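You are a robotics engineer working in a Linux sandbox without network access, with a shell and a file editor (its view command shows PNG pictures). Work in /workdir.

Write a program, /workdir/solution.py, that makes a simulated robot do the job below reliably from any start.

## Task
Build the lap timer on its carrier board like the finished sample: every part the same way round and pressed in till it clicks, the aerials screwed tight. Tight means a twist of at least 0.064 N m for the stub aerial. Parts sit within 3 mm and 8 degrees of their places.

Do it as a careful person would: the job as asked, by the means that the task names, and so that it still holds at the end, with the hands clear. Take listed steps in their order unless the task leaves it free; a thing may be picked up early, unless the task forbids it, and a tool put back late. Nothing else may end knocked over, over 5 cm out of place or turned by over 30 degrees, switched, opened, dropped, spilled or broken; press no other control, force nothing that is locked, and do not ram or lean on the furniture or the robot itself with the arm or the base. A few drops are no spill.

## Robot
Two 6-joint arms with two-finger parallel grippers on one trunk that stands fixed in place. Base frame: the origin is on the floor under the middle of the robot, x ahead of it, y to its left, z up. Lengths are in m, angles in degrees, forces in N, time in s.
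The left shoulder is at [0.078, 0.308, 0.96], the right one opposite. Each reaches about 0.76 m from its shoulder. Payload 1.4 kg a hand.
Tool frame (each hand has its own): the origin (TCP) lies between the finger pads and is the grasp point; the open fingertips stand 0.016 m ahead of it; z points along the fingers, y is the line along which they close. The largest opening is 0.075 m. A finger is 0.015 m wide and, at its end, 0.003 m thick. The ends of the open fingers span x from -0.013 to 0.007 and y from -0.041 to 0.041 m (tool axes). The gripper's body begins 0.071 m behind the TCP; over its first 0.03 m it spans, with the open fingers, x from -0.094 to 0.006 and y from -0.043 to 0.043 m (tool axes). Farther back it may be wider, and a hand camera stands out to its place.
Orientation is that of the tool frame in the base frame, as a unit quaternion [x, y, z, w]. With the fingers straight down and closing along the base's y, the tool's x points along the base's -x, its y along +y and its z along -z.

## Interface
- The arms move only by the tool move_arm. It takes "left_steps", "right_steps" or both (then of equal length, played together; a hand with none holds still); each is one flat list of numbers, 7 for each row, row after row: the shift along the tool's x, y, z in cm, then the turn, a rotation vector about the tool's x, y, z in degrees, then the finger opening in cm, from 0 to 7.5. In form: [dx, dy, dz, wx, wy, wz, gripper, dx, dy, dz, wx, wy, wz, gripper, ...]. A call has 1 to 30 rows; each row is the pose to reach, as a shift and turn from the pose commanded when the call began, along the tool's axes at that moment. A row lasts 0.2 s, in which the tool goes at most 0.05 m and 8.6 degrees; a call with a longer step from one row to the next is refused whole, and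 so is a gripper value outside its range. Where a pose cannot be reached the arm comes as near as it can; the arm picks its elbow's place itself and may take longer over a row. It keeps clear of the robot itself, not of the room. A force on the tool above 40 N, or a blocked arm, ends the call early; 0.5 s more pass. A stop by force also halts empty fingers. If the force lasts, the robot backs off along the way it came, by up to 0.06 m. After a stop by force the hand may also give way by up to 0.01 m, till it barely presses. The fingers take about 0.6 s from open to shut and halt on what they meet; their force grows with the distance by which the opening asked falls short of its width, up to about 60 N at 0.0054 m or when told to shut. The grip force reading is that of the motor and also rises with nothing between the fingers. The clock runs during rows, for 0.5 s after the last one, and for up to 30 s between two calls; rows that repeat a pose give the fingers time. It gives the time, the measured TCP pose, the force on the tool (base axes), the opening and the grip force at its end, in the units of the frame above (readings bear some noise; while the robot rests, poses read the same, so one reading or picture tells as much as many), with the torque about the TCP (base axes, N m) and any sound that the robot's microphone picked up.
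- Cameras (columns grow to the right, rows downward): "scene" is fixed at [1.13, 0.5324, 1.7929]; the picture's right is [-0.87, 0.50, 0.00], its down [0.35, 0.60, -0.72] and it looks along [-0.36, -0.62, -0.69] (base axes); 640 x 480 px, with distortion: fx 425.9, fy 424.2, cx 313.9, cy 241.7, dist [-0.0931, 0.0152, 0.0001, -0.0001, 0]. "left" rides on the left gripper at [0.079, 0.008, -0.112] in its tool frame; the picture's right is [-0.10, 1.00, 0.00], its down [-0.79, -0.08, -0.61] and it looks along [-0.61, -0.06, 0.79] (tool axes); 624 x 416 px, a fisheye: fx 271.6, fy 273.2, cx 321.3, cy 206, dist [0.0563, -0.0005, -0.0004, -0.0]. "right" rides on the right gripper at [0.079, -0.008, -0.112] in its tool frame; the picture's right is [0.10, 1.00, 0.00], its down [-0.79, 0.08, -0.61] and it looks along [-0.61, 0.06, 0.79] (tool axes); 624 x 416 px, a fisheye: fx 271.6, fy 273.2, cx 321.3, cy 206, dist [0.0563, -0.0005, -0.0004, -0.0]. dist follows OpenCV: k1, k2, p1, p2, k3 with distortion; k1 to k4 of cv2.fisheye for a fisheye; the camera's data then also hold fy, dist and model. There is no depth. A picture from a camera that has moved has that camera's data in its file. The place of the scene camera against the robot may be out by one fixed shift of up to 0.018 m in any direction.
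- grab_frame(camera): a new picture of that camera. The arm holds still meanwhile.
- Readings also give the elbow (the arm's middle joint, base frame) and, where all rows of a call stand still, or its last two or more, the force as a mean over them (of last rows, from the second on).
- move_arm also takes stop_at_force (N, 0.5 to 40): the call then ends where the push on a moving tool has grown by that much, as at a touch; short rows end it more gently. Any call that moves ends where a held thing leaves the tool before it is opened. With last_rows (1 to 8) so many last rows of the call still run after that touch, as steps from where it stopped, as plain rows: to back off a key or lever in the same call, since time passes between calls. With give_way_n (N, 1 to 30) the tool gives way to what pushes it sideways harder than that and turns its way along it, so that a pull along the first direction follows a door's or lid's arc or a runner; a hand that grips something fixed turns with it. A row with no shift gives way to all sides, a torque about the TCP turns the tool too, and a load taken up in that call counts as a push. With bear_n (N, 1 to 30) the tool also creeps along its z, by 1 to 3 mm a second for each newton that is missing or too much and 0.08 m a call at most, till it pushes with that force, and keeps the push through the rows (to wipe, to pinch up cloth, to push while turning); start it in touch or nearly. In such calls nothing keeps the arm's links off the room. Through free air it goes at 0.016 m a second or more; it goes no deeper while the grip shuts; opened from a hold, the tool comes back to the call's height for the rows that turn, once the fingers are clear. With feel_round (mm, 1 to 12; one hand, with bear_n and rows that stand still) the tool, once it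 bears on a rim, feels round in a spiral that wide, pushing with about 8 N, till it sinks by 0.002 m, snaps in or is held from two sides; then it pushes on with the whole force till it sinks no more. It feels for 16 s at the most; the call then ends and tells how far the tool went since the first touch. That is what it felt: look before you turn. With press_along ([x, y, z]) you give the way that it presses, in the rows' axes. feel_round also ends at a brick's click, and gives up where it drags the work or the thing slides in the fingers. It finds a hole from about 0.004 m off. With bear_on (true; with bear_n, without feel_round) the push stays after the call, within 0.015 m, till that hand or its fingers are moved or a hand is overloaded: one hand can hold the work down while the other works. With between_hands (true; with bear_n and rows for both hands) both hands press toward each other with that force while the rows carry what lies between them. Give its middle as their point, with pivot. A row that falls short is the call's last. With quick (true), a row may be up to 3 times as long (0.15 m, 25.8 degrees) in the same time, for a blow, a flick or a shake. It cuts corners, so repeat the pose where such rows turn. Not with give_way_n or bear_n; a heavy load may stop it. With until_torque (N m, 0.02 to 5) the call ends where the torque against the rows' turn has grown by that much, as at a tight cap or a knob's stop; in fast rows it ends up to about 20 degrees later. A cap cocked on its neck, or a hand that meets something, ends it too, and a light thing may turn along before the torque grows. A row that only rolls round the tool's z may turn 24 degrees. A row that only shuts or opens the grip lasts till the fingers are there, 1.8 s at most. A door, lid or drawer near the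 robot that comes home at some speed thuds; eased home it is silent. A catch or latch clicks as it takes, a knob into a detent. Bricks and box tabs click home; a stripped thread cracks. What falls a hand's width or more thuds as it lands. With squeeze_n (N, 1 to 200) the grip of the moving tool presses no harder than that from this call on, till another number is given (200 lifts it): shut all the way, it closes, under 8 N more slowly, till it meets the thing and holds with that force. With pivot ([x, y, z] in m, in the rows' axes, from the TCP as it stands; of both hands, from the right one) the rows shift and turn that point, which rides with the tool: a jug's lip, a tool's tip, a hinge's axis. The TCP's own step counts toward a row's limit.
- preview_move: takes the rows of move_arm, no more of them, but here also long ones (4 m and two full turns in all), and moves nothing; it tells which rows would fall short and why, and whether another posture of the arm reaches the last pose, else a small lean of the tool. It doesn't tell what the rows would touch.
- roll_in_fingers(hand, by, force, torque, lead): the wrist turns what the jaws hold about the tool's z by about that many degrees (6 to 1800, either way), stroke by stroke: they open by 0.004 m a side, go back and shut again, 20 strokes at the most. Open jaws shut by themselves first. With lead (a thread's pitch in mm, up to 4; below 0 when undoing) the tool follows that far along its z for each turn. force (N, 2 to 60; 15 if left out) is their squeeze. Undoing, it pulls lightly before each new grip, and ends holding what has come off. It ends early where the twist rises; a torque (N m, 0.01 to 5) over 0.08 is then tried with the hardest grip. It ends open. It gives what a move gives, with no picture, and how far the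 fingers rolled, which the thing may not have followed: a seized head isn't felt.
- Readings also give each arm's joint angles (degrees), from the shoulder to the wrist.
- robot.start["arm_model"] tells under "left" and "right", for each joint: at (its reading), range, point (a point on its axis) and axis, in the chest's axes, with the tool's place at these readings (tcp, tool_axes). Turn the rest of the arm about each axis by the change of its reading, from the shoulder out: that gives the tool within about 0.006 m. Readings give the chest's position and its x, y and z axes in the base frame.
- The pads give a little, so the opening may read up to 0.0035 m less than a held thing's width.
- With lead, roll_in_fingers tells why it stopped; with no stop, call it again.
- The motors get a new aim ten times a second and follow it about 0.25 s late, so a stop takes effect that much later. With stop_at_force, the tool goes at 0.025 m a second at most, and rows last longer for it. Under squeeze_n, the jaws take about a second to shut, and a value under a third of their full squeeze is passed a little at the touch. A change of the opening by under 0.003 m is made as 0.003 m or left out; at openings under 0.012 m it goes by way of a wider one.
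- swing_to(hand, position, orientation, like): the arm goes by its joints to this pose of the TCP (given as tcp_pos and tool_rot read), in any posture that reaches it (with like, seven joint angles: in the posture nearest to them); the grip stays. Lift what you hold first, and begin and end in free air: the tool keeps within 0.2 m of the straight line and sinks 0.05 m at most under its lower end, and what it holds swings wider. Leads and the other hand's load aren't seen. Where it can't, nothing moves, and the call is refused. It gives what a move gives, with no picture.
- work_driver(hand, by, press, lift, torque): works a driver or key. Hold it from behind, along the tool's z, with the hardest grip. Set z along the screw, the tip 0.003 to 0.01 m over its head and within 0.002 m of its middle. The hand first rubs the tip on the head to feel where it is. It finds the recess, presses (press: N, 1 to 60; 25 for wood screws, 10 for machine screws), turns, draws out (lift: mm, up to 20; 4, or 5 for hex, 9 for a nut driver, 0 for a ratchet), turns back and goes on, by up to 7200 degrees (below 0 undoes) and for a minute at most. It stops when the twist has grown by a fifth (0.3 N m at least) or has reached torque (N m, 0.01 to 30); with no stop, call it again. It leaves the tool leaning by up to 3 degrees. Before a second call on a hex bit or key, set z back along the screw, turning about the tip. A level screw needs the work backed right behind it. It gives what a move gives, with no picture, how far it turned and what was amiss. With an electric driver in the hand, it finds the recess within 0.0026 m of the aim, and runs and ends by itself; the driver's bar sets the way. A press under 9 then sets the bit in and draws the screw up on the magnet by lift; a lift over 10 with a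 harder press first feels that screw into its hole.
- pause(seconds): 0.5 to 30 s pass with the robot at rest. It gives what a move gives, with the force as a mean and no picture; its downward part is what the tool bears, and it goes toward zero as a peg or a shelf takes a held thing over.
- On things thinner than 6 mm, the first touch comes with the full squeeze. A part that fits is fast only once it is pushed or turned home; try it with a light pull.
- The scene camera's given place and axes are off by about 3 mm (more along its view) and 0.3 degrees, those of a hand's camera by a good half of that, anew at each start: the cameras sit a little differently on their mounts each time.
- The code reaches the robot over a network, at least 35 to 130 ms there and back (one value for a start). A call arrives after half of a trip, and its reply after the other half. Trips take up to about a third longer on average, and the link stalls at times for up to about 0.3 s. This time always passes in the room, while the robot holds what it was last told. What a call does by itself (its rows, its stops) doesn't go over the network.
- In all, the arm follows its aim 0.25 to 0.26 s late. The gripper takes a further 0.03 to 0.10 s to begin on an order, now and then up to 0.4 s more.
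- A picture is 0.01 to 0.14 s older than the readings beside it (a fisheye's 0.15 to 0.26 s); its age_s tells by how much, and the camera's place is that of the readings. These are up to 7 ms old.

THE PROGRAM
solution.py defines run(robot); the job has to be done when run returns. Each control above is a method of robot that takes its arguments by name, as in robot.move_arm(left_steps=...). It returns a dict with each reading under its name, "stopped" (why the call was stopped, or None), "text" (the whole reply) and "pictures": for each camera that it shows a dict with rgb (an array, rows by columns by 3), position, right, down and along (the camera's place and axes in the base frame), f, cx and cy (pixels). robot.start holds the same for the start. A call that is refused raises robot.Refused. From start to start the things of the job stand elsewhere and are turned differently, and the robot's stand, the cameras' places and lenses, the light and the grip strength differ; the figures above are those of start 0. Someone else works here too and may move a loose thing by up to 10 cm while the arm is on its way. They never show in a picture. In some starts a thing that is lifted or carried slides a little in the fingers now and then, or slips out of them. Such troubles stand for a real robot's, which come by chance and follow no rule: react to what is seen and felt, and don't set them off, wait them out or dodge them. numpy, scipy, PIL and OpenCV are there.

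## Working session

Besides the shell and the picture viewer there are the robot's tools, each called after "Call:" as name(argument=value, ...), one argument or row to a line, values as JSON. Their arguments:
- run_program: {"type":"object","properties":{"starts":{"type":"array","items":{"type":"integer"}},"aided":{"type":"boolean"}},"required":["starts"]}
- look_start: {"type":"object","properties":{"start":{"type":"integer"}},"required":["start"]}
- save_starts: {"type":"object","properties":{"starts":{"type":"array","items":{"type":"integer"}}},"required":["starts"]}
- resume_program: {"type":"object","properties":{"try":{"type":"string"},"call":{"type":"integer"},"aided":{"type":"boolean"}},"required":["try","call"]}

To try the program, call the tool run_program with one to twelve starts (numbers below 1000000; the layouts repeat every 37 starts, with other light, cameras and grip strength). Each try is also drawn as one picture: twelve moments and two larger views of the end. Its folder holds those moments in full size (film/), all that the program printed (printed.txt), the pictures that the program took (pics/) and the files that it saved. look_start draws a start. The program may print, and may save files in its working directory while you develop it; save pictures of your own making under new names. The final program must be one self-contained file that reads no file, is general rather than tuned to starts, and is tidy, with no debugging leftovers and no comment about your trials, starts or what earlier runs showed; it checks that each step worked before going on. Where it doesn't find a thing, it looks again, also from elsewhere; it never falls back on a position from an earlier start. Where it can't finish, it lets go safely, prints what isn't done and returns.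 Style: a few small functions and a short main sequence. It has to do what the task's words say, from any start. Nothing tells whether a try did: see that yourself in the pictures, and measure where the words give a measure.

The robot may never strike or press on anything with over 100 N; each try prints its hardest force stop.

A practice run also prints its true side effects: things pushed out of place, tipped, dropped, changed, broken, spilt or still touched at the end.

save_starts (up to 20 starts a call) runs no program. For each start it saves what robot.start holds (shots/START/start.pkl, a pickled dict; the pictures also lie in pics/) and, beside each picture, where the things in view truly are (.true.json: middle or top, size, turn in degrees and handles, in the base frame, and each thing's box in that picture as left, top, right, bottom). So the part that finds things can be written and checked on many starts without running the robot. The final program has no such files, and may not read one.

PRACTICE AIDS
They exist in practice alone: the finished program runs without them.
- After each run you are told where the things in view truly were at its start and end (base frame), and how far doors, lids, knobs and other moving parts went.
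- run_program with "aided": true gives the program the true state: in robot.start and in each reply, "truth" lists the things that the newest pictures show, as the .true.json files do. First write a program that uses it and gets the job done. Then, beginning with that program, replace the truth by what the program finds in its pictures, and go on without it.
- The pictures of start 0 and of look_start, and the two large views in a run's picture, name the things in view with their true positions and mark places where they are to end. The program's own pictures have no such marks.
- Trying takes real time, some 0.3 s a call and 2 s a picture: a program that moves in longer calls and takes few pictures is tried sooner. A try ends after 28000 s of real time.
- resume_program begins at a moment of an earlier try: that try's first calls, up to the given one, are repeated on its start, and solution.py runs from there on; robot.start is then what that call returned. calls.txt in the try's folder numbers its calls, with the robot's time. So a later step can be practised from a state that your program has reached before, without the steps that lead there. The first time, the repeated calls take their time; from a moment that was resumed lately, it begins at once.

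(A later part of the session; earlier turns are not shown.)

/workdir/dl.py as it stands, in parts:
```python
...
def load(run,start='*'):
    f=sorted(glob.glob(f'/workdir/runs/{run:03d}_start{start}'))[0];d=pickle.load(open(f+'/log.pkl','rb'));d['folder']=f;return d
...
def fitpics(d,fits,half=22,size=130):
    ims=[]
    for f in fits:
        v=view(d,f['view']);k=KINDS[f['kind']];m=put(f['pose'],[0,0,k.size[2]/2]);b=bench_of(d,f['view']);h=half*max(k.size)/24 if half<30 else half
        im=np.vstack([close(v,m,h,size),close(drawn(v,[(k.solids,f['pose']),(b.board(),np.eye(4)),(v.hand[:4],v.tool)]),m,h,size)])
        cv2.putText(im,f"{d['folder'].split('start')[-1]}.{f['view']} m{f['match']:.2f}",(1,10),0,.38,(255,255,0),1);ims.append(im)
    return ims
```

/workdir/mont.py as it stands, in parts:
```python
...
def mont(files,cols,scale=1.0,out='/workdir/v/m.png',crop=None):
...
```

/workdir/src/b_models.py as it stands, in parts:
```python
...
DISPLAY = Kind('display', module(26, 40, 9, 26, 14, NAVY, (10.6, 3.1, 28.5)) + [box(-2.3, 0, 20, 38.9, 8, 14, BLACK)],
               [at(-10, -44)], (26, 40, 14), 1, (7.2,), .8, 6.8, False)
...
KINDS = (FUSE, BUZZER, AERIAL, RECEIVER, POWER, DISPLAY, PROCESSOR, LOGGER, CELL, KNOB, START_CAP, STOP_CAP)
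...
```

```bash
cd /workdir && cat dev/hooks.py dev/x1.py dl.py sm.sh tr.sh ed.py build.py; ls runs | tail -30
```

```text
import pickle,time,sys,traceback,copy
np.set_printoptions(precision=1,suppress=True,linewidth=200,legacy='1.25')
LOG=dict(views=[],states={},fits=[]);T0=time.time()
class Proxy:
    def __init__(s,r): s.r=r;s.start=r.start;s.Refused=r.Refused;s.n=0;s.last=r.start;s.truth=None
    def __getattr__(s,k):
        f=getattr(s.r,k)
        def g(**kw):
            s.n+=1
            try: r=f(**kw)
            except s.Refused as e: say('   REFUSED',k,str(e)[:200]);raise
            if 'time' in r: s.last=r
            if r.get('truth'): s.truth=r['truth']
            ex={a:b for a,b in r.items() if ('out of reach' in a or a in('stopped','heard')) and b}
            if ex: say('   <%s>'%k,str(ex)[:260])
            return r
        return g
PX=[None];BENCHES=[None]
TR=open('trace.txt','w')
def say(*a): print('[%d %.0f %.0f/%.0f]'%(PX[0].n,PX[0].last['time'],time.time()-T0,time.process_time()),*a,flush=True,file=TR)
def wrap(cls,name,after=None,before=None):
    f=getattr(cls,name) if cls else globals()[name]
    def g(*a,**k):
        c=before(*a,**k) if before else None
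        r=f(*a,**k)
        if after: after(r,c,*a,**k)
        return r
    setattr(cls,name,g) if cls else globals().__setitem__(name,g)
def hd(h): return 'p%.0f y%.0f l%.0f'%(np.degrees(np.arcsin(-h[2,0])),np.degrees(np.arctan2(-h[0,1],h[1,1])),np.degrees(np.arcsin(h[2,1])))
def pd(p): return '%s %s yaw %.0f tilt %.0f q%.2f'%(p.kind.name,p.middle,np.degrees(np.arctan2(*(p.pose[1::-1,0] if abs(p.pose[2,2])>.7 else p.pose[1::-1,2]))),np.degrees(np.arccos(np.clip(p.pose[2,2],-1,1))),p.quality)
def wgap(a,b): return np.r_[origin(b)-origin(a),Rotation.from_matrix(b[:3,:3]@a[:3,:3].T).as_rotvec(degrees=True)]
def snap_parts(P): return [(KINDS.index(p.kind),p.pose,p.quality) for p in P]
def _look(v,c,s):
    b=BENCHES[0];LOG['views'].append(dict(n=PX[0].n,arm=s.name,view=v,cam0=v.camera,truth=PX[0].truth,base=s.rig.base,carrier=b.carrier,loose=snap_parts(b.loose),fitted=snap_parts(b.fitted),tray=b.tray[0].corners[0]-TRAY[0].corners[0]))
wrap(Arm,'look',_look)
def _locate(r,c,s,view,part,guess,prior,*a,**k):
    LOG['fits'].append(dict(view=len(LOG['views'])-1,kind=KINDS.index(part.kind),start=c,guess=guess,prior=prior,pose=r[1],match=r[0]))
    say('   locate v%d m%.2f'%(len(LOG['views'])-1,r[0]),'moved',wgap(c,r[1]),'reg',None if view.information is None else wgap(LOG['views'][-1]['cam0']@inv(view.mount),view.tool))
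wrap(Bench,'locate',_locate,lambda s,view,part,*a,**k:part.pose)
wrap(Bench,'scan',lambda r,c,s,v,centre,radius:say(' scan v%d'%(len(LOG['views'])-1),centre,[pd(p) for p in s.loose if p not in c] if radius<100 else [p.kind.name[:9] for p in s.loose if p not in c]),lambda s,*a:list(s.loose))
wrap(Hold,'take',lambda r,c,s:say('  taken w%.1f'%s.arm.width,'slip',gap(s.intended,s.grasp.pose)),lambda s:say(' take',pd(s.part),s.arm.name,hd(s.part.pose@s.grasp.pose),'cost %.1f'%s.grasp.cost))
wrap(Planner,'goal',lambda r,c,s,arm,g,*a,**k:say('  goal','SEAT' if r[1] else 'stage',origin(r[0]),hd(r[0]@g.pose),'slack %.0f'%arm.slack(r[0]@g.pose)))
def _sight(r,c,s,*a,**k):
    seat=min(s.kind.seats,key=lambda t:norm(origin(t)-origin(s.part.pose)))
    if norm(origin(seat)-origin(s.part.pose))<35: say('   AT',min((s.offset(seat@turn('z',a*360/s.kind.symmetry)) for a in range(s.kind.symmetry)),key=lambda g:norm(g[3:])),'F',s.arm.force,'slip',gap(s.intended,s.grasp.pose),'m%.2f'%r)
wrap(Hold,'sight',_sight)
wrap(Hold,'push',lambda r,c,s,*a:say('   push',r,wgap(c,s.arm.pose)[:3]),lambda s,*a:s.arm.pose)
wrap(Arm,'play',lambda r,c,s,p,*a,**k:say('   pressed',repr(r),wgap(c,s.pose)[:3],'F',s.force) if k.get('rest')==2 else 0,lambda s,*a,**k:s.pose)
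wrap(Arm,'lower',lambda r,c,s,p,h,t=False:say('   lower',h,int(t),r,'lag',(s.lag*10),'F',s.force))
wrap(Bench,'look',lambda r,c,s,*a:say('   CARRIER',gap(np.eye(4),s.carrier)) if c is not s.carrier else 0,lambda s,*a:s.carrier)
ARMKEYS=('errors','tcp_sightings','opening','load','aim','lag','stopped','lens')
def save_state(b):
    LOG['states'][PX[0].n]=copy.deepcopy(dict(base=b.rig.base,arms=[{k:(vars(a)[k] if k!='lens' else dict(f=a.lens.focal[0],fy=a.lens.focal[1],cx=a.lens.centre[0],cy=a.lens.centre[1],dist=a.lens.dist)) for k in ARMKEYS} for a in b.rig.arms],sightings=[b.rig.sightings[a] for a in b.rig.arms],carrier=b.carrier,failures=b.failures,loose=snap_parts(b.loose),fitted=snap_parts(b.fitted),tray=b.tray[0].corners[0]-TRAY[0].corners[0]))
def restore(robot,folder,n):
    d=pickle.load(open(f'/workdir/runs/{folder}/log.pkl','rb'))['states'][n]
    rig=Rig.__new__(Rig);rig.robot=robot;rig.base=d['base'];arms=[]
    for (name,side),x in zip((('right',-1),('left',1)),d['arms']):
        a=Arm.__new__(Arm);vars(a).update(x,rig=rig,name=name,side=side);a.lens=Lens(dict(x['lens'],rgb=np.zeros((416,624,3))));a.joints=a.aim;a.width=a.opening;a.force=a.torque=np.zeros(3);arms.append(a)
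        if name+'_tcp_pos' in robot.start: a.note(robot.start)
    rig.arms=tuple(arms);rig.sightings=dict(zip(arms,d['sightings']));b=BENCHES[0]=Bench(rig)
    b.loose,b.fitted=([Part(KINDS[k],p,q) for k,p,q in d[w]] for w in('loose','fitted'));b.tray=moved(at(*d['tray']),TRAY);b.carrier=d['carrier'];b.failures=d['failures'];b.update_skyline();robot.n=n
    return b
def dump(b):
    V=[dict({k:x for k,x in d.items() if k!='view'},camera=d['view'].camera,mount=d['view'].mount,opening=d['view'].opening,joints=d['view'].joints,information=d['view'].information) for d in LOG['views']]
    save_state(b);rig=b.rig
    pickle.dump(dict(LOG,views=V,base=rig.base,lens={a.name:dict(f=a.lens.focal[0],fy=a.lens.focal[1],cx=a.lens.centre[0],cy=a.lens.centre[1],dist=a.lens.dist) for a in rig.arms},errors={a.name:a.errors for a in rig.arms},tcp={a.name:a.tcp_sightings for a in rig.arms},sightings={a.name:rig.sightings[a] for a in rig.arms}),open('log.pkl','wb'))
wrap(None,'install',None,lambda b,k,seat:(save_state(b),say('INSTALL',k.name,origin(seat))))
wrap(Bench,'__init__',lambda r,c,s,rig:BENCHES.__setitem__(0,s))
def begin(robot):
    b=Bench(Rig(robot))
    for arm in b.rig.arms: b.rig.calibrate(arm);b.survey(arm)
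    for p in b.loose: say('   ',pd(p))
    return b
_run=run
def run(robot):
    robot=PX[0]=Proxy(robot)
    try: globals().get('main',_run)(robot)
    except Exception: say(traceback.format_exc());print(traceback.format_exc()[-400:])
    finally: say('END');dump(BENCHES[0])
def truth_near(b,p):
    T=[t for t in PX[0].truth or [] if t['name']==p.kind.name]
    t=min(T,key=lambda t:norm(put(b.rig.base,np.multiply(t['centre'],1e3))-p.middle),default=None)
    return t and (t['centre'],t['yaw'],t['tilt'])
def screw(self,seat,terrain):
    arm,b=self.arm,self.bench
    mouth=at(z=self.kind.rim)@seat
    self.approach(mouth);self.land(mouth)
    say('   T',truth_near(b,self.part))
    yaws=-np.arange(0,125,5.);hands=b.carrier@seat@turn('z',yaws)@self.grasp.pose
    free=(terrain.cost(hands,13)<12)&(arm.slack(hands)>2);free[:4]=True;yaws=yaws[:np.argmin(np.r_[free,False])]
    say('   STROKE',yaws[-1])
    sq=[10,15,20][START%3];fz=[3,5][START%2];total=0
    for n in range(22):
        z=self.offset(seat)[2];poses=b.carrier@at(z=z)@seat@turn('z',yaws)
        q=arm.solve(self.hand(poses));pt=origin(self.drift@poses[0])
        cmd=np.array([arm.pushing(x,pt,fz) for x in q])
        arm.play(cmd[0],16,5,rest=0,squeeze_n=sq)
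        h=arm.play(cmd,40,7,rest=0);total+=-yaws[-1]
        lever=(origin(arm.pose)-pt)/1e3
        say('   TURN',n,total,repr(h),'lag',wgap(arm.pose,self.hand(poses[-1])),'F',arm.force,'Mz %.3f'%(arm.torque+np.cross(lever,arm.force))[2],'w%.1f'%arm.width)
        arm.play(q[-1],30,rest=0);d,g=self.drift,self.grasp.pose
        self.grasp.pose=g;self.sight();say('   T',truth_near(b,self.part),'carrier',wgap(np.eye(4),self.drift))
        zz=self.offset(seat)[2];self.drift,self.grasp.pose=d,self.intended
        if total>1300: break
        arm.grip(13+PLAY);arm.play(q[::-1],40,8,rest=0)
        arm.lower(self.hand(b.carrier@at(z=zz)@seat),8);arm.grip(0,squeeze_n=sq);self.sight()
Hold.screw=screw
def which(robot):
    import glob
    for f in glob.glob('/workdir/shots/*/start.pkl'):
        if pickle.load(open(f,'rb'))['right_tcp_pos']==robot.start['right_tcp_pos']: return int(f.split('/')[-2])
    return 0
def main(robot):
    global START
    START=which(robot);b=begin(robot)
    todo=[(AERIAL,2)] if START in(1,2,21,34,5) else [(POWER,0),(DISPLAY,0),(PROCESSOR,0),(LOGGER,0)] if START in(0,7,9) else [(KNOB,0),(START_CAP,0),(STOP_CAP,0),(BUZZER,0)]
    for kind,i in todo:
        try: install(b,kind,kind.seats[i])
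        except Exception as e:
            say(traceback.format_exc()[-500:] if not isinstance(e,Trouble) else 'TROUBLE %s'%e)
            for arm in b.rig.arms:
                if arm.opening==0:
                    if kind is AERIAL: return
                    arm.lift(30)
                    x,y,z=min(Terrain(b.fixed_heights(),b.loose).free_spots(25,False),key=lambda s:abs(s[1]-arm.pose[1,3]))
                    h=arm.pose.copy();h[:3,3]=0;h=at(x,y,z+1-min(put(h,np.r_[arm.load,hull_points(20)])[:,2]))@h;arm.travel(h);arm.grip(70);arm.load=np.zeros((0,3));arm.lift(30)
from lib import *
import pickle,glob,json,common_dev
from mont import mont
np.set_printoptions(precision=2,suppress=True,linewidth=170,legacy='1.25')
_L={}
def lens_of(folder,arm):
    if (folder,arm) not in _L:
        j=json.load(open(f'{folder}/pics/000_{arm}.json'));j['rgb']=np.zeros((416,624,3));_L[folder,arm]=Lens(j)
    return _L[folder,arm]
def load(run,start='*'):
    f=sorted(glob.glob(f'/workdir/runs/{run:03d}_start{start}'))[0];d=pickle.load(open(f+'/log.pkl','rb'));d['folder']=f;return d
def view(d,i):
    v=d['views'][i];f=d['folder'];fs=sorted(x for x in glob.glob(f+'/pics/*.png') if '/000_' not in x)
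    fs.sort(key=lambda x:int(x.split('/')[-1].split('_')[0]))
    return View(cv2.imread(fs[i-len(d['views'])] if i>=0 else fs[i])[:,:,::-1].copy(),lens_of(f,v['arm']),v['camera'],v['mount'],v['opening'],v['joints'])
def ortho(v,x0,x1,y0,y1,z,res,grid=0):
    X,Y=np.meshgrid(np.arange(x1,x0,-res),np.arange(y1,y0,-res),indexing='ij')
    uv=v.pixel(np.stack([X,Y,0*X+z],-1)).astype(F32);im=cv2.remap(v.rgb[:,:,::-1].copy(),uv,None,cv2.INTER_CUBIC)
    if grid:
        for x in np.arange(np.ceil(x0/grid)*grid,x1,grid):
            for y in np.arange(np.ceil(y0/grid)*grid,y1,grid): cv2.circle(im,(int((y1-y)/res),int((x1-x)/res)),2 if x%100==0 and y%100==0 else 1,(255,255,0),-1)
    return im
def close(v,P,half=25,size=150):
    z=np.array(P,float)-origin(v.camera);z/=norm(z);x=np.cross(z,[0,0,1]);x/=norm(x);y=np.cross(z,x);k=np.linspace(-half,half,size)
    uv=v.pixel(P+k[None,:,None]*x+k[:,None,None]*y).astype(F32);return cv2.remap(v.rgb[:,:,::-1].copy(),uv,None,cv2.INTER_CUBIC)
def drawn(v,bodies,alpha=1):
    w=np.s_[0:416,0:624];D=Drawing(v.lens,[(s,inv(v.camera)@p) for s,p in bodies],w);R=mean4(D.colours[D.face]);a=mean4((D.face>0).astype(F32))[...,None]
    return View(np.clip(R if alpha==1 else v.rgb*(1-a*alpha)+R*a*alpha,0,255).astype(np.uint8),v.lens,v.camera,v.mount,v.opening,v.joints)
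class FakeRobot:
    Refused=ValueError
    def __init__(s,d):
        st=int(d['folder'].split('start')[-1]);s.start=common_dev.start(st%37)
def rig_of(d):
    rig=Rig(FakeRobot(d));rig.base=d['base']
    for a in rig.arms: a.errors=np.r_[d['errors'][a.name],0,0][:17];a.tcp_sightings=d['tcp'][a.name];rig.sightings[a]=list(d['sightings'][a.name])
    return rig
NAMES={'video receiver module':RECEIVER,'green processor module':PROCESSOR,'purple logger module':LOGGER,'blue display module':DISPLAY,'red power module':POWER,'round buzzer':BUZZER,'yellow fuse':FUSE,'round cell':CELL,'stub aerial':AERIAL,'red key cap':STOP_CAP,'green key cap':START_CAP,'menu knob':KNOB}
def centre_of(v):
    c=v.camera;r=(c@turn('x',19))[:3,2];return origin(c)-origin(c)[2]*r/r[2]
def parts_of(L): return [Part(KINDS[k],p,q) for k,p,q in L]
def bench_of(d,i):
    v=d['views'][i];b=Bench.__new__(Bench);b.loose,b.fitted=parts_of(v['loose']),parts_of(v['fitted']);b.tray=moved(at(*v['tray']),TRAY);b.carrier=v.get('carrier',np.eye(4));b.failures=[];return b
def fitpics(d,fits,half=22,size=130):
    ims=[]
    for f in fits:
        v=view(d,f['view']);k=KINDS[f['kind']];m=put(f['pose'],[0,0,k.size[2]/2]);b=bench_of(d,f['view']);h=half*max(k.size)/24 if half<30 else half
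        im=np.vstack([close(v,m,h,size),close(drawn(v,[(k.solids,f['pose']),(b.board(),np.eye(4)),(v.hand[:4],v.tool)]),m,h,size)])
        cv2.putText(im,f"{d['folder'].split('start')[-1]}.{f['view']} m{f['match']:.2f}",(1,10),0,.38,(255,255,0),1);ims.append(im)
    return ims
#!/bin/bash
# compact per-part summary
./tr.sh $1 "INSTALL|TROUBLE|<move|REFUSED|goal|CARRIER|taken| AT|pressed|Error" 200 | python -c "
import sys,re
for l in sys.stdin:
    l=l.strip();n,r=l.split(' ',1)
    if r.startswith('INSTALL'): print('\n'+l.split('[')[0],end='')
    elif r.startswith('AT'): v=re.findall(r'-?\d+\.\d*',r);print(' (%s %s %s|%s)'%(v[0],v[1],v[2],v[5]) if '$2'!='a' else ' ('+' '.join(v[:6])+')',end='')
    elif r.startswith('pressed'): print(' P'+re.findall(r'-?\d+\.\d*',r)[-1]+('!' if 'snap' in r else ''),end='')
    elif r.startswith('taken'): v=re.findall(r'-?\d+\.\d*',r);print(' w%s s(%s %s %s)'%(v[0],v[1],v[3],v[5]),end='')
    elif r.startswith('goal'): print(' '+re.sub(r'goal |\[.*\] |slack ','',r),end='')
    else: print(' <<'+l[:110]+'>>',end='')
print()"
#!/bin/bash
# tr.sh folder [pattern]
grep -E "${2:-INSTALL|TROUBLE|<move|REFUSED|goal|Error}" runs/$1/trace.txt | sed -E 's/^\[([0-9]+) [0-9]+ [0-9\/]+\] +/\1 /; s/ +/ /g; s/\[ /[/g; s/; the commanded pose is now the measured one//; s/hand out of reach, approached as far as the arm can/OOR/; s/\(1 is at the shoulder\)//' | cut -c1-${3:-170}
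def edit(f,*pairs):
    s=open(f).read()
    for a,b in zip(pairs[::2],pairs[1::2]):
        if isinstance(a,tuple):
            i=s.index(a[0]);j=s.index(a[1],i) if a[1] else len(s);s=s[:i]+b+s[j:]
        else:
            assert s.count(a)==1,(a,s.count(a));s=s.replace(a,b)
    open(f,'w').write(s)
"""build.py [extra dev file ...]: concatenates src/*.py (+ dev files) into solution.py; lib.py = src only"""
import sys,glob
src=''.join(open(f).read() for f in sorted(glob.glob('/workdir/src/*.py')))
src=src.rstrip('\n')+'\n'
open('/workdir/lib.py','w').write(src)
open('/workdir/solution.py','w').write(src+''.join('\n\n'+open(f).read() for f in sys.argv[1:]))
013_start33
014_start33
015_start12
015_start33
016_start33
017_start33
018_start33
019_start33
020_start3
021_start1
021_start14
021_start2
021_start21
021_start34
021_start5
022_start1
022_start2
022_start21
022_start34
023_start0
023_start1
023_start10
023_start2
023_start21
023_start3
023_start34
023_start4
023_start7
fake1
fake3
```

```bash
cd /workdir && for s in 3 4 10 0 7; do echo "== $s"; ./sm.sh 023_start$s; done
```

```text
== 3

40 INSTALL menu knob  w18.7 s(1.4 0.9 -4.) SEAT p69 y-0 l-0 22 (-3.1 -4.5 13.1|0.2) (-2.6 -0.4 10.9|-0.9) (1.3 0.8 10.2|-0.1) (0.2 1.9 7.2|0.) (1.1 -0.3 7.9|0.6) <<62 <move_arm> {'stopped': 'stopped in row 14 (right hand): the arm was blocked'}>> P1.6 (-3.1 -1.7 9.4|-0.6) (-0.2 -0.2 7.1|0.1) <<69 <move_arm> {'stopped': 'stopped in row 14 (right hand): the arm was blocked'}>> P0.1 (1.3 -0.2 9.8|-0.1) <<74 <move_arm> {'stopped': 'stopped in row 14 (right hand): the arm was blocked'}>> P0.2 (3.1 1. 6.7|0.7) (-5.2 -0.9 10.8|-1.) (0.1 -0.1 7.|0.4) (-1.1 0.3 10.|-0.3) <<85 <move_arm> {'stopped': 'stopped in row 14 (right hand): the arm was blocked'}>> P0.6 (-1.1 -0.2 7.|0.) (-0.1 0.8 9.4|-0.2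) <<92 <move_arm> {'stopped': 'stopped in row 14 (right hand): the arm was blocked'}>> P-0.1 (2.3 1.5 6.7|0.) (-2.6 -3.8 8.8|0.3) (0.2 0.2 9.4|-0.2) (0.8 -1.2 7.1|0.1) <<103 <move_arm> {'stopped': 'stopped in row 14 (right hand): the arm was blocked'}>> P-1.6 (-0.2 -0.2 8.|-0.3) (3.3 0.4 7.5|0.1) (1.8 -0.7 9.6|-0.6) <<112 <move_arm> {'stopped': 'stopped in row 14 (right hand): the arm was blocked'}>> P-1.8 (-1.1 -0.7 6.8|0.5) (-4.1 0.6 9.9|-0.6) (2.7 2.2 6.7|0.8) (-5.1 -1.7 9.4|-0.5) <<123 <move_arm> {'stopped': 'stopped in row 14 (right hand): the arm was blocked'}>> P-2.6 <<125 TROUBLE the menu knob did not click in>>
129 INSTALL green key cap  w13.9 s(1.2 -0. -2.) SEAT p12 y0 l-0 33 (0.4 -0.3 11.6|0.) (-0.2 -1. 3.1|0.3) (-0.1 0.1 2.9|-0.1) P24.5 (1.3 -0.1 2.2|0.3) (0. -0.6 2.7|0.1) P24.5 (1.3 0.5 3.3|-0.3) <<157 <move_arm> {'heard': 'snap'}>> P23.2! (2.5 -0.1 -1.2|-0.3)
161 INSTALL red key cap  w13.6 s(3.6 -2.9 -2.) SEAT p2 y-120 l0 32 (-1.1 0.9 13.9|1.) (0.2 1.8 2.5|-0.6) (0.2 -0.2 1.6|0.1) P24.5 (-0.5 -0.2 1.|-0.2) P23.9 (0.8 -1.8 2.7|-0.2) (-0.6 -1.9 2.8|-0.) (-0.6 -0.6 1.5|-0.1) P23.8 (1.4 1.2 2.3|-0.) (1.3 1.8 2.4|0.1) (1.3 0.3 2.3|0.) (0.3 0.7 2.2|-0.) P24. (0.6 -0.7 2.|0.) P23.9 (-0.5 0.2 2.1|-0.1) <<208 <move_arm> {'heard': 'snap'}>> P23.5! (-0.5 -0.3 -1.7|-0.2)
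212 INSTALL buzzer  w14.3 s(0.3 0.9 -2.9) SEAT p38 y45 l0 22 (1.4 -1.7 14.3|-0.1) (-0.3 1.6 7.7|-0.2) (0.6 1.1 7.7|0.1) (-1.5 -1.6 8.2|0.2) (1.9 1.1 7.6|-0.2) <<234 <move_arm> {'stopped': 'stopped in row 13 (right hand): the arm was blocked'}>> P0. (-1.5 -0.7 7.5|0.1) (0.9 0.6 7.7|-0.4) (0.3 0. 7.8|0.2) <<243 <move_arm> {'stopped': 'stopped in row 13 (right hand): the arm was blocked'}>> P-0.3 (0.6 1.6 7.6|0.1) (1.9 1.7 7.4|-0.1) (1.2 -0. 7.4|0.1) <<252 <move_arm> {'stopped': 'stopped in row 13 (right hand): the arm was blocked'}>> P0.2 (-0.7 -0.3 7.5|0.4) <<257 <move_arm> {'stopped': 'stopped in row 13 (right hand): the arm was blocked'}>> P-1.6 (-0.8 -0.8 7.8|-0.6) (-0.1 1.6 7.7|-0.3) (-1.4 -0.8 7.4|0.8) (-1. 0.7 7.8|-0.8) <<268 <move_arm> {'stopped': 'stopped in row 13 (right hand): the arm was blocked'}>> P-0.3 (2.2 0. 7.6|-0.2) (-0.2 -0.3 7.8|0.3) (-0.1 -1.8 7.5|-0.4) (1.5 -0.6 7.7|0.4) <<279 <move_arm> {'stopped': 'stopped in row 13 (right hand): the arm was blocked'}>> P0.1 (1.8 2.1 7.5|-0.4) (3. 2.2 7.4|0.2) (0.9 0.4 7.4|-0.) (1.1 1.4 7.4|-0.1) <<290 <move_arm> {'stopped': 'stopped in row 13 (right hand): the arm was blocked'}>> P-0.8 (-2.1 -1.3 7.4|0.2) (-1.6 -2.1 7.4|-0.9) (-2.1 -2.1 8.|0.1) (1.3 -0.8 7.4|0.1) <<301 <move_arm> {'stopped': 'stopped in row 13 (right hand): the arm was blocked'}>> P0.4 <<303 TROUBLE the buzzer did not click in>>
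== 4

40 INSTALL menu knob  w18.8 s(0.4 0.4 -2.5) SEAT p68 y-0 l0 20 (-1.2 0.6 13.1|-0.3) (1.5 -1.7 7.8|0.6) (-1.2 -0.9 8.5|-0.5) (1.1 -0.3 7.6|0.7) (-3.3 -0.6 8.|-1.4) <<61 <move_arm> {'stopped': 'stopped in row 14 (left hand): the arm was blocked'}>> P0.1 (2.7 1.2 8.1|0.4) (0. -0.7 8.3|0.2) (-0.4 -1.4 8.4|0.1) (2.4 1.7 8.7|-0.3) <<72 <move_arm> {'stopped': 'stopped in row 14 (left hand): the arm was blocked'}>> P-0.8 (-4.4 -5.4 7.5|0.5) (5.9 5.2 6.9|-0.4) (1.2 1. 8.8|0.1) (2.4 -0.1 8.|0.1) <<83 <move_arm> {'stopped': 'stopped in row 14 (left hand): the arm was blocked'}>> P-2.4 (-1.8 -0.6 7.9|-0.1) (0.2 -1.2 7.9|0.7) (-2.1 0.4 8.1|-0.8) (0.2 -0.1 8.7|0.3) <<94 <move_arm> {'stopped': 'stopped in row 14 (left hand): the arm was blocked'}>> P2.8 (-4.3 -4.7 8.4|-0.1) (3.8 4.8 6.5|0.4) (0.5 2.4 7.7|-0.4) (-2.6 -0.7 8.4|-0.2) <<105 <move_arm> {'stopped': 'stopped in row 14 (left hand): the arm was blocked'}>> P-3.9 (-2. -4.4 7.7|0.3) (4.5 4. 7.4|-0.4) (0.5 -1.6 7.8|0.4) (0.6 -0.3 7.8|0.1) <<116 <move_arm> {'stopped': 'stopped in row 14 (left hand): the arm was blocked'}>> P-2.7 (-3. -5.1 8.|-0.1) (1.7 0.3 7.|-0.6) <<123 <move_arm> {'stopped': 'stopped in row 14 (left hand): the arm was blocked'}>> P-0.6 (3.4 3.3 6.7|0.3) (0.5 1.3 7.6|0.1) (-2.7 0. 1.9|-0.) <<132 <move_arm> {'stopped': 'stopped in row 14 (left hand): the arm was blocked'}>> P0.6 <<134 TROUBLE the menu knob did not click in>>
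138 INSTALL green key cap  w14.0 s(2.7 -0.3 2.2) SEAT p3 y60 l-0 17 (-2.2 -2.7 6.|0.1) (1.9 1.4 5.|0.1) (1.6 -1.2 3.3|0.1) (-0.8 -1.9 2.6|-0.1) (-0.5 -2.2 3.4|-0.1) P24.4 (1.4 3.7 6.4|-0.) (-0.5 -1.9 0.9|-0.2) P25.1 (1.5 1. 2.5|0.1) (2.1 2.7 6.|-0.2) (0.4 -1.3 -0.5|0.1) P25. (1. -0.5 5.1|0.2) (-1.3 -1.3 1.7|-0.1) P23.5 (0.6 3.3 6.7|-0.) (-1. -2. 1.6|0.) P25.1 (-0.5 -1.7 0.9|-0.3) P24. (3.7 2.8 6.3|0.4) (0.5 1.6 3.|-0.3) P24.4 (-0.1 -2.5 2.|0.3) (-0.5 -2.3 2.1|-0.1) P23.3 <<202 TROUBLE the green key cap did not click in>>
206 INSTALL red key cap  w13.4 s(2.3 -1.8 0.3) SEAT p-0 y-135 l0 26 (0.2 1.8 10.1|0.5) (1.1 -0.4 3.2|0.) (0.7 -1.2 3.3|0.1) (1.2 -0.8 3.3|-0.3) (0.3 -0. 2.2|-0.1) <<227 <move_arm> {'heard': 'snap'}>> P25.1! (-0.2 0.4 -1.1|-0.1)
231 INSTALL buzzer  w14.3 s(1.6 0.4 -0.7) stage p26 y-45 l-0 37 w14.3 s(1.4 1. -0.5) stage p26 y45 l-0 41 w14.3 s(3.8 -2.3 -2.) SEAT p27 y45 l-0 18 (-1.7 1.3 15.8|0.9) (-1.9 -1.3 5.7|-1.1) (-0.6 -0.7 6.|1.) (1.1 1.1 3.2|-0.5) <<279 <move_arm> {'stopped': 'stopped in row 13 (right hand): the arm was blocked (hand on something outside)'}>> P0. (3.5 -1.4 5.4|0.1) (1.6 -2.1 5.6|-0.1) (1.3 -0.7 5.7|-0.2) (-0.7 -1.3 5.9|0.3) <<290 <move_arm> {'stopped': 'stopped in row 13 (right hand): the arm was blocked'}>> P0.3 (0.3 0.6 5.9|-0.2) <<295 <move_arm> {'stopped': 'stopped in row 13 (right hand): the arm was blocked (hand on something outside)'}>> P1. (-0.2 0.1 5.2|-0.4) (-0.9 0. 5.9|0.4) (0.8 -0. 5.6|-0.3) (-1.9 -2. 6.3|-0.1) <<306 <move_arm> {'stopped': 'stopped in row 13 (right hand): the arm was blocked'}>> P-0.9 (-0.7 0.1 5.8|0.2) <<311 <move_arm> {'stopped': 'stopped in row 13 (right hand): the arm was blocked (hand on something outside)', >> P-0.3! (0.9 1.1 0.1|-0.)
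== 10

40 INSTALL menu knob  <<ValueError: min() iterable argument is empty>>
43 INSTALL green key cap  <<TypeError: cannot unpack non-iterable NoneType object>>
43 INSTALL red key cap  <<ValueError: min() iterable argument is empty>>
46 INSTALL buzzer  w14.4 s(0.6 1.3 0.4) stage p45 y-45 l0 49 w14.3 s(0.7 1.4 -2.3) stage p47 y-45 l-0 47 w14.2 s(0.4 1.7 2.2) stage p43 y-45 l-1 51 w14.2 s(0.7 0.6 -1.5) SEAT p46 y45 l-0 16 (1.5 -0. 14.4|-0.3) (-0.1 -1.9 7.5|-0.1) (0.4 1.8 7.4|0.1) (-1.3 -2.6 7.7|0.) (1.4 1.8 7.4|0.) <<110 <move_arm> {'stopped': 'stopped in row 13 (right hand): the arm was blocked'}>> P0.1 (1.5 -2.2 7.4|-0.1) (0.7 0.3 7.4|-0.1) (1.3 -0.3 7.4|0.) (-1. -0.7 7.5|-0.4) <<121 <move_arm> {'stopped': 'stopped in row 13 (right hand): the arm was blocked'}>> P0.1 (1.6 1.2 7.4|-0.1) (-0.7 -1.4 7.6|-0.1) (1.3 2. 7.4|0.2) (0.2 -0.5 7.5|-0.2) <<132 <move_arm> {'stopped': 'stopped in row 13 (right hand): the arm was blocked'}>> P-1.2 (-1.6 -0.3 7.6|-0.) (-0.1 -0.8 7.4|0.1) <<139 <move_arm> {'stopped': 'stopped in row 13 (right hand): the arm was blocked'}>> P-0.1 (0.6 0.9 7.8|-0.) (-1.7 -0.1 7.5|-0.1) (0.4 -0.4 7.4|-0.) (-0. 1.1 7.3|0.) <<150 <move_arm> {'stopped': 'stopped in row 13 (right hand): the arm was blocked'}>> P-0.7 (0.3 -2. 7.4|-0.) (1.4 0.5 7.4|0.1) (0.2 -1.6 7.5|-0.3) (0.3 0.8 7.4|0.1) <<161 <move_arm> {'stopped': 'stopped in row 13 (right hand): the arm was blocked'}>> P0.5 (2.3 1.3 7.4|0.1) (2.2 1.2 7.4|0.) (1.1 0.4 7.4|-0.3) (1.9 1.4 7.6|-0.2) <<172 <move_arm> {'stopped': 'stopped in row 13 (right hand): the arm was blocked'}>> P1.4 (-2.3 -2.6 7.4|-0.1) (-2. -1.9 7.5|0.1) (-2.2 -2.2 7.4|0.1) (-1.3 -2.4 7.5|-0.2) <<183 <move_arm> {'stopped': 'stopped in row 13 (right hand): the arm was blocked'}>> P-0.4 <<185 TROUBLE the buzzer did not click in>>
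== 0

40 INSTALL power module  w18.9 s(1.8 0.8 2.2) stage p13 y31 l2 56 w18.9 s(1.2 -1.4 1.8) SEAT p13 y1 l-0 12 (-2.7 -1. 13.7|0.5) (0.2 -1.1 7.9|-0.2) (-0.2 -0.3 7.7|0.) <<72 <move_arm> {'heard': 'snap'}>> P23.! (0.3 -0.6 1.|0.2)
76 INSTALL display  w38.9 s(2.8 -1.5 -2.3) SEAT p22 y-1 l1 21 (-1.5 -2.9 12.7|-0.1) (-0.3 2.4 6.1|-0.5) (-1.5 0.3 8.|-0.) (2. -0. 4.8|-0.2) (-0.2 1.3 8.6|-0.1) P22.8 (-3.3 -0.7 9.3|-0.1) (2.8 -0.2 8.|0.1) (-2. -1. 5.7|-0.3) (-0.5 -0.7 7.6|-0.5) P25.7 (2. -1. 4.7|0.4) P24.2 (-1.6 0.1 4.7|0.2) P24.3 (-0.7 1.9 6.|-0.1) (-2.2 0.4 8.2|-0.5) (0.3 -0.6 6.9|0.2) (1.8 1.1 6.6|-0.6) P25.3 (0.5 -0. 8.9|0.1) (-0.5 -1.8 7.6|0.1) (-2.5 -1.2 8.4|-0.3) (2.4 -2. 6.2|-0.2) P25. (3.3 0.3 5.8|-0.1) (1.2 -0.4 10.8|-0.3) (2.3 0.3 7.5|-0.) P24.6 (-2. 0.5 7.5|0.3) P23.1 <<148 TROUBLE the display did not click in>>
152 INSTALL processor  w46.6 s(0.4 -0.7 2.7) stage p7 y-60 l-0 30 w47.0 s(-1.1 3.4 0.1) <<177 TROUBLE there is no place for the processor as it is held>>
181 INSTALL logger  w20.7 s(1.8 -1.2 0.) SEAT p25 y-0 l1 21 (1.1 0.5 13.8|-1.2) (1.5 -0.9 6.6|0.2) (-0.4 -1.2 3.7|0.1) P24.4 (-1.1 -0.5 2.3|-0.1) P24.8 (1.7 0.8 7.1|-0.1) (0.5 -0.5 4.4|-0.1) P24.1 (-1.4 -0.1 3.8|-0.1) P25. (0.7 0.5 7.2|-0.2) (-0.8 -0.8 3.9|0.1) P23.8 (0.2 -1.5 2.9|-0.2) P25.1 (1.2 -0.5 5.2|-0.3) (1.8 0.2 6.|-0.1) P23.7 (-1.8 0.6 5.7|0.3) (-2.9 -2.4 2.5|-0.7) P24.3 <<236 TROUBLE the logger did not click in>>
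== 7

40 INSTALL power module  w18.8 s(0.4 -0.4 1.5) stage p29 y-1 l1 60 w22.8 s(0.3 1.2 6.1) stage p44 y-1 l0 42 w18.9 s(1.1 -0.1 0.7) SEAT p29 y1 l-0 9 (-2.4 -0.1 12.3|-0.4) (1.4 0.8 9.2|0.1) (-0.4 -0.8 7.3|0.2) (2.9 -0.5 7.9|0.3) (-0.6 1.5 8.7|-0.8) <<90 <move_arm> {'stopped': 'stopped in row 13 (right hand): the arm was blocked', 'heard': 'snap'}>> P-1.7! (-0.5 0.5 1.7|-0.7)
95 INSTALL display  w25.0 s(1.1 -0.9 0.1) stage p-0 y90 l0 30 w38.8 s(1.6 -1. 1.8) SEAT p38 y-1 l2 15 (-2.3 -1.1 13.1|-0.2) (-0.7 -0.8 6.3|-0.4) (3.2 -0.1 5.3|0.2) (-0.8 0.5 4.9|0.2) (1.5 -0.1 8.|0.1) <<131 <move_arm> {'stopped': 'stopped in row 13 (right hand): the arm was blocked'}>> P1.6 (1.6 -0.5 6.4|-0.6) (-2.3 1.1 6.7|0.3) (-0.4 0.4 6.7|-0.3) <<140 <move_arm> {'stopped': 'stopped in row 14 (right hand): the arm was blocked'}>> P0.2 (3.7 -1.1 5.6|0.1) (1. -0.1 5.3|0.) <<147 <move_arm> {'stopped': 'stopped in row 13 (right hand): the arm was blocked'}>> P0.3 (-3. -0.4 6.4|0.1) (-1.6 -0. 7.|-0.2) <<154 <move_arm> {'stopped': 'stopped in row 14 (right hand): the arm was blocked (hand on something outside)'}>> P-0.5 (2.5 0.5 6.8|-0.) (-0.9 0.9 5.1|0.1) (-0.8 1.7 7.1|0.1) (-1. 0. 4.9|0.) <<165 <move_arm> {'stopped': 'stopped in row 13 (right hand): the arm was blocked'}>> P-0.1 (1.1 -2.1 7.4|-0.) (-1.3 -0.2 6.3|-0.3) (-0.8 -1.6 4.9|0.3) (1.7 -0.6 7.5|-0.1) <<176 <move_arm> {'stopped': 'stopped in row 13 (right hand): the arm was blocked'}>> P-0.2 (3.1 0.8 6.4|0.3) (3.1 -1.1 7.6|-0.) (1.1 0.5 6.8|-0.4) (3.2 -0.3 5.5|-0.2) <<187 <move_arm> {'stopped': 'stopped in row 14 (right hand): the arm was blocked'}>> P-0.1 (-2.1 0.8 5.9|0.4) (-2.7 -0.4 8.2|0.3) (-1.8 -0.7 4.6|-0.1) <<196 <move_arm> {'stopped': 'stopped in row 14 (right hand): the arm was blocked (hand on something outside)'}>> P-1.2 <<198 TROUBLE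 the display did not click in>>
202 INSTALL processor  w20.8 s(0.2 0.5 -0.2) SEAT p45 y1 l-0 18 (-0.7 -1.6 12.8|-0.4) (0.1 0.8 8.2|1.) (0.7 -0.7 8.1|-0.6) (2.4 1.8 10.|0.6) (-2.1 -0.4 8.4|-0.6) <<223 <move_arm> {'stopped': 'stopped in row 13 (right hand): the arm was blocked'}>> P-0.2 (0.6 0.5 8.5|0.5) (0.7 -0.1 8.9|-0.4) (0.4 0.1 8.7|0.3) <<232 <move_arm> {'stopped': 'stopped in row 13 (right hand): the arm was blocked', 'heard': 'snap'}>> P1.6! (1. -0. 0.8|0.1)
237 INSTALL logger  w20.9 s(0.3 -0.8 -1.6) SEAT p27 y1 l-0 13 (1.8 2.8 17.8|0.6) (-1.6 -2.6 6.9|-0.3) (-0.7 -0.4 6.9|0.5) (0.9 -0.7 6.5|-0.2) (0.1 -1.5 6.7|0.1) <<259 <move_arm> {'stopped': 'stopped in row 13 (left hand): the arm was blocked'}>> P-0.2 (-1.1 -1.9 6.9|-0.1) (0.5 -0.7 6.6|-0.2) (-1.2 -0.8 7.1|0.5) (0.7 -0.5 6.6|-0.3) <<270 <move_arm> {'stopped': 'stopped in row 12 (left hand): the arm was blocked'}>> P-0.3 (0.7 0.2 6.9|-0.3) <<275 <move_arm> {'stopped': 'stopped in row 13 (left hand): the arm was blocked'}>> P0.1 (-4.6 0.1 2.6|0.3) <<280 <move_arm> {'stopped': 'stopped in row 13 (left hand): the arm was blocked'}>> P1. (2.3 -0.4 7.6|0.3) (0.3 0.6 6.9|-0.2) <<287 <move_arm> {'stopped': 'stopped in row 12 (left hand): the arm was blocked'}>> P0.2 (-1.4 -0.9 7.|0.) (2.3 -0.9 7.8|0.5) (-4.1 0.1 2.3|-0.4) <<296 <move_arm> {'stopped': 'stopped in row 13 (left hand): the arm was blocked'}>> P0.6 (2.5 -1.4 6.5|-0.) (1. -0.4 6.8|-0.1) (2.5 -0.9 7.1|0.2) (2.3 -1.5 6.6|-0.1) <<307 <move_arm> {'stopped': 'stopped in row 13 (left hand): the arm was blocked', 'heard': 'snap'}>> P0.3! (2.7 -0.5 0.2|0.2)
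```

View /workdir/start0/pics/000_scene.png

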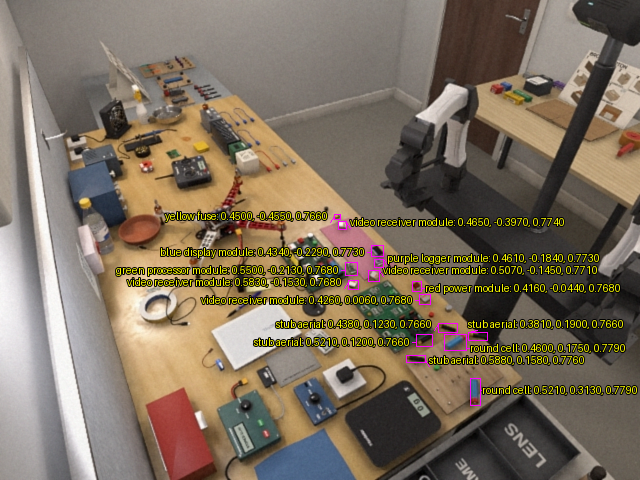

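```bash
cd /workdir && ./tr.sh 023_start10 "lower|locate| AT|pressed|push" 190 | sed -n 16,60p
```

```text
84 locate v29 m0.81 moved [0.2 0.1 1.9 -2. -1.2 -0.1] reg None
86 lower 12 0 [0.6 -1.5 -0.3] lag [-1.1 2.8 -4.2 2.9 1.6 -2.2] F [0.7 -0.1 1.7]
87 lower 16 1 [-0.8 0.4 -5.8] lag [-1.4 1.8 -2.8 2.1 0. -2.6] F [-1.9 0.2 4.8]
93 lower 12 0 [-0.2 -1.9 0.4] lag [-2.5 1. -2.7 2.5 -0.3 -0.4] F [-0.3 -0.1 1.2]
94 locate v31 m0.93 moved [0.8 2.8 1.5 0.2 -0.1 -1. ] reg None
95 lower 26 0 [0.4 -0.3 -0.6] lag [-3.1 3.2 -4.7 3.7 -1.7 -4.3] F [-0.1 -1.4 0. ]
98 locate v32 m0.84 moved [-0.3 -0.5 0.7 -1.3 0.7 0.2] reg None
100 lower 12 0 [0.5 -2. -0.7] lag [-2.5 1.6 -2.1 2.4 -2.9 -1.5] F [0.9 0.7 0.8]
101 locate v33 m0.86 moved [0.4 0.4 0.1 0.2 -0.8 -0. ] reg [1.5 -2.2 -0.1 0.3 -0.1 -0.1]
101 AT [1.5 -0. 14.4 0.4 -0.9 -0.3] F [0.9 0.7 0.8] slip [0.8 -0.2 0.5 -0. -0.7 0.2] m0.86
102 lower 13 1 [0. 0.9 -1.5] lag [-2. 1.8 -2.3 2. -2.2 -1.3] F [-6.7 -1.9 1.4]
103 locate v34 m0.84 moved [-0.4 -0.4 -0.1 0. 0.2 -0.1] reg [1.6 -2.3 -0.1 0.3 -0.1 -0.1]
103 AT [-0.1 -1.9 7.5 0.2 0.3 -0.1] F [-6.7 -1.9 1.4] slip [0.4 -0.1 0.8 0. -0.8 0. ] m0.84
104 lower 13 1 [-0.2 -0.6 -1.9] lag [-2.2 2.4 -4.4 4.8 -2.1 -1.3] F [-4.3 -1.3 1.2]
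105 locate v35 m0.82 moved [0.3 0.5 -0.1 0.1 0.4 -0. ] reg [1.5 -1.3 -0.3 0.2 -0.1 -0. ]
105 AT [0.4 1.8 7.4 0.3 0.1 0.1] F [-4.3 -1.3 1.2] slip [0.8 -0.1 0.3 0.3 -0.9 -0.2] m0.82
106 lower 13 1 [0.5 0.2 -1.7] lag [-2. 2.6 -4.4 4.1 -1.5 -1.8] F [-0.7 -1.1 0.7]
107 locate v36 m0.83 moved [-1.1 -1.4 0.2 -0.5 -0.4 0.2] reg [1.7 -2.3 -0.2 0.2 -0.1 -0.1]
107 AT [-1.3 -2.6 7.7 -0.3 -0.2 0. ] F [-0.7 -1.1 0.7] slip [-0.2 -0.1 1.6 -0.1 -1. 0.4] m0.83
108 lower 13 1 [-0.5 -0.4 -2. ] lag [-1.5 1.5 -2.8 3.9 0.9 -1.4] F [-0.6 0. 1.3]
109 locate v37 m0.81 moved [1.1 1.3 -0.2 0.3 0. -0.2] reg [1.4 -2.1 -0.3 0.2 -0.1 -0.1]
109 AT [1.4 1.8 7.4 0.7 0.1 0. ] F [-0.6 0. 1.3] slip [0.7 -0.2 0.3 -0. -0.8 0.1] m0.81
111 pressed '' [2.9 0.7 0.4] F [10.3 3.9 0.1]
112 push False [0.6 -0.2 1.2]
113 lower 13 1 [-1.1 1.2 -1.3] lag [-1.2 1.8 -3.8 5.6 -0.4 -0.9] F [0. -1.2 2.4]
114 locate v38 m0.83 moved [-0.3 -0.4 0.1 -0.2 -0.1 0.1] reg [1.5 -2.4 -0.1 0.2 -0. -0.1]
114 AT [1.5 -2.2 7.4 -0.3 -0.3 -0.1] F [0. -1.2 2.4] slip [0.5 -0.2 0.8 -0.1 -0.9 0.3] m0.83
115 lower 13 1 [-0.5 0. -1.7] lag [-1.1 0.9 -1.9 4.6 -0.4 -0.7] F [0.5 -0.7 1.4]
116 locate v39 m0.84 moved [0.1 0.2 -0.1 -0.1 0.2 -0.1] reg [1.6 -2.1 -0.2 0.2 -0.1 -0.1]
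116 AT [0.7 0.3 7.4 0. 0.2 -0.1] F [0.5 -0.7 1.4] slip [0.7 -0.2 0.5 -0.1 -1.1 0.1] m0.84
117 lower 13 1 [-0.9 -0.2 -1.4] lag [-1.1 0.3 -1.1 5.1 -0.3 -0.3] F [-2.6 -1. 0.6]
118 locate v40 m0.83 moved [0.2 -0. 0. 0.1 -0.2 0.1] reg [1.5 -2.2 -0. 0.2 -0.1 -0.2]
118 AT [1.3 -0.3 7.4 0.2 -0.3 0. ] F [-2.6 -1. 0.6] slip [0.7 -0.1 0.5 -0.1 -0.9 0.3] m0.83
119 lower 13 1 [0.5 0.2 -1.7] lag [-1.3 1. -2.1 5.2 -1.6 -1.4] F [-0.9 -0.8 0.8]
120 locate v41 m0.83 moved [-0.5 -0.4 0. 0.1 0.1 -0.1] reg [1.7 -2.2 -0.1 0.2 -0.1 -0.1]
120 AT [-1. -0.7 7.5 0.1 0.3 -0.4] F [-0.9 -0.8 0.8] slip [0.3 -0.2 0.9 -0.1 -0.9 0.1] m0.83
122 pressed '' [2. 0.1 0. ] F [-7.5 -2.1 0.1]
123 push False [0.5 -0.1 1.8]
124 lower 13 1 [-0.3 -0.2 -1.8] lag [-1.3 1.6 -4. 7.8 -1.6 -2.1] F [-2.9 -2.2 1. ]
125 locate v42 m0.82 moved [0.6 0.6 -0.1 0.1 -0.1 -0.1] reg [1.7 -2.7 -0. 0.2 -0. -0.1]
125 AT [1.6 1.2 7.4 0.4 -0. -0.1] F [-2.9 -2.2 1. ] slip [0.8 -0.2 0.3 -0.1 -0.8 0. ] m0.82
126 lower 13 1 [0.7 1. -1.7] lag [-1.1 1.1 -1.9 3.9 -1.9 -2.1] F [-2. -1.4 1. ]
127 locate v43 m0.83 moved [-0.7 -1. 0.2 0.1 -0.1 0. ] reg [1.6 -2.5 0. 0.2 -0.1 -0.2]
127 AT [-0.7 -1.4 7.6 0. 0.3 -0.1] F [-2. -1.4 1. ] slip [0. -0. 1.3 -0.1 -0.7 0.1] m0.83
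128 lower 13 1 [0.2 -0.2 -1.9] lag [-1. 1.6 -3.1 4.9 -1.1 -0.8] F [-0.2 -0.5 0.4]
```

```bash
cd /workdir && export OMP_NUM_THREADS=1 OPENBLAS_NUM_THREADS=1 && python - <<'E'
from dl import *
ims=[]
for st in (0,7):
    d=load(23,st)
    F=[f for f in d['fits'] if KINDS[f['kind']] is DISPLAY]
    ims+=fitpics(d,F[-8:-4],30,200)
mont(ims,4)
E
cat mont.py
```

```text
import sys,cv2,numpy as np
def mont(files,cols,scale=1.0,out='/workdir/v/m.png',crop=None):
    ims=[]
    for f in files:
        im=cv2.imread(f) if isinstance(f,str) else f
        if crop: im=im[crop[1]:crop[3],crop[0]:crop[2]]
        if scale!=1: im=cv2.resize(im,None,fx=scale,fy=scale,interpolation=cv2.INTER_CUBIC if scale>1 else cv2.INTER_AREA)
        im=np.ascontiguousarray(im)
        if isinstance(f,str): cv2.putText(im,f.split('/')[-1][:-4],(3,12),0,0.45,(0,255,255),1)
        ims.append(im)
    H=max(i.shape[0] for i in ims);W=max(i.shape[1] for i in ims)
    ims=[cv2.copyMakeBorder(i,0,H-i.shape[0],0,W-i.shape[1],0) for i in ims]
    while len(ims)%cols: ims.append(np.zeros_like(ims[0]))
    cv2.imwrite(out,np.vstack([np.hstack(ims[i:i+cols]) for i in range(0,len(ims),cols)]))
if __name__=='__main__':
    mont(sys.argv[3:],int(sys.argv[1]),float(sys.argv[2]))
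```

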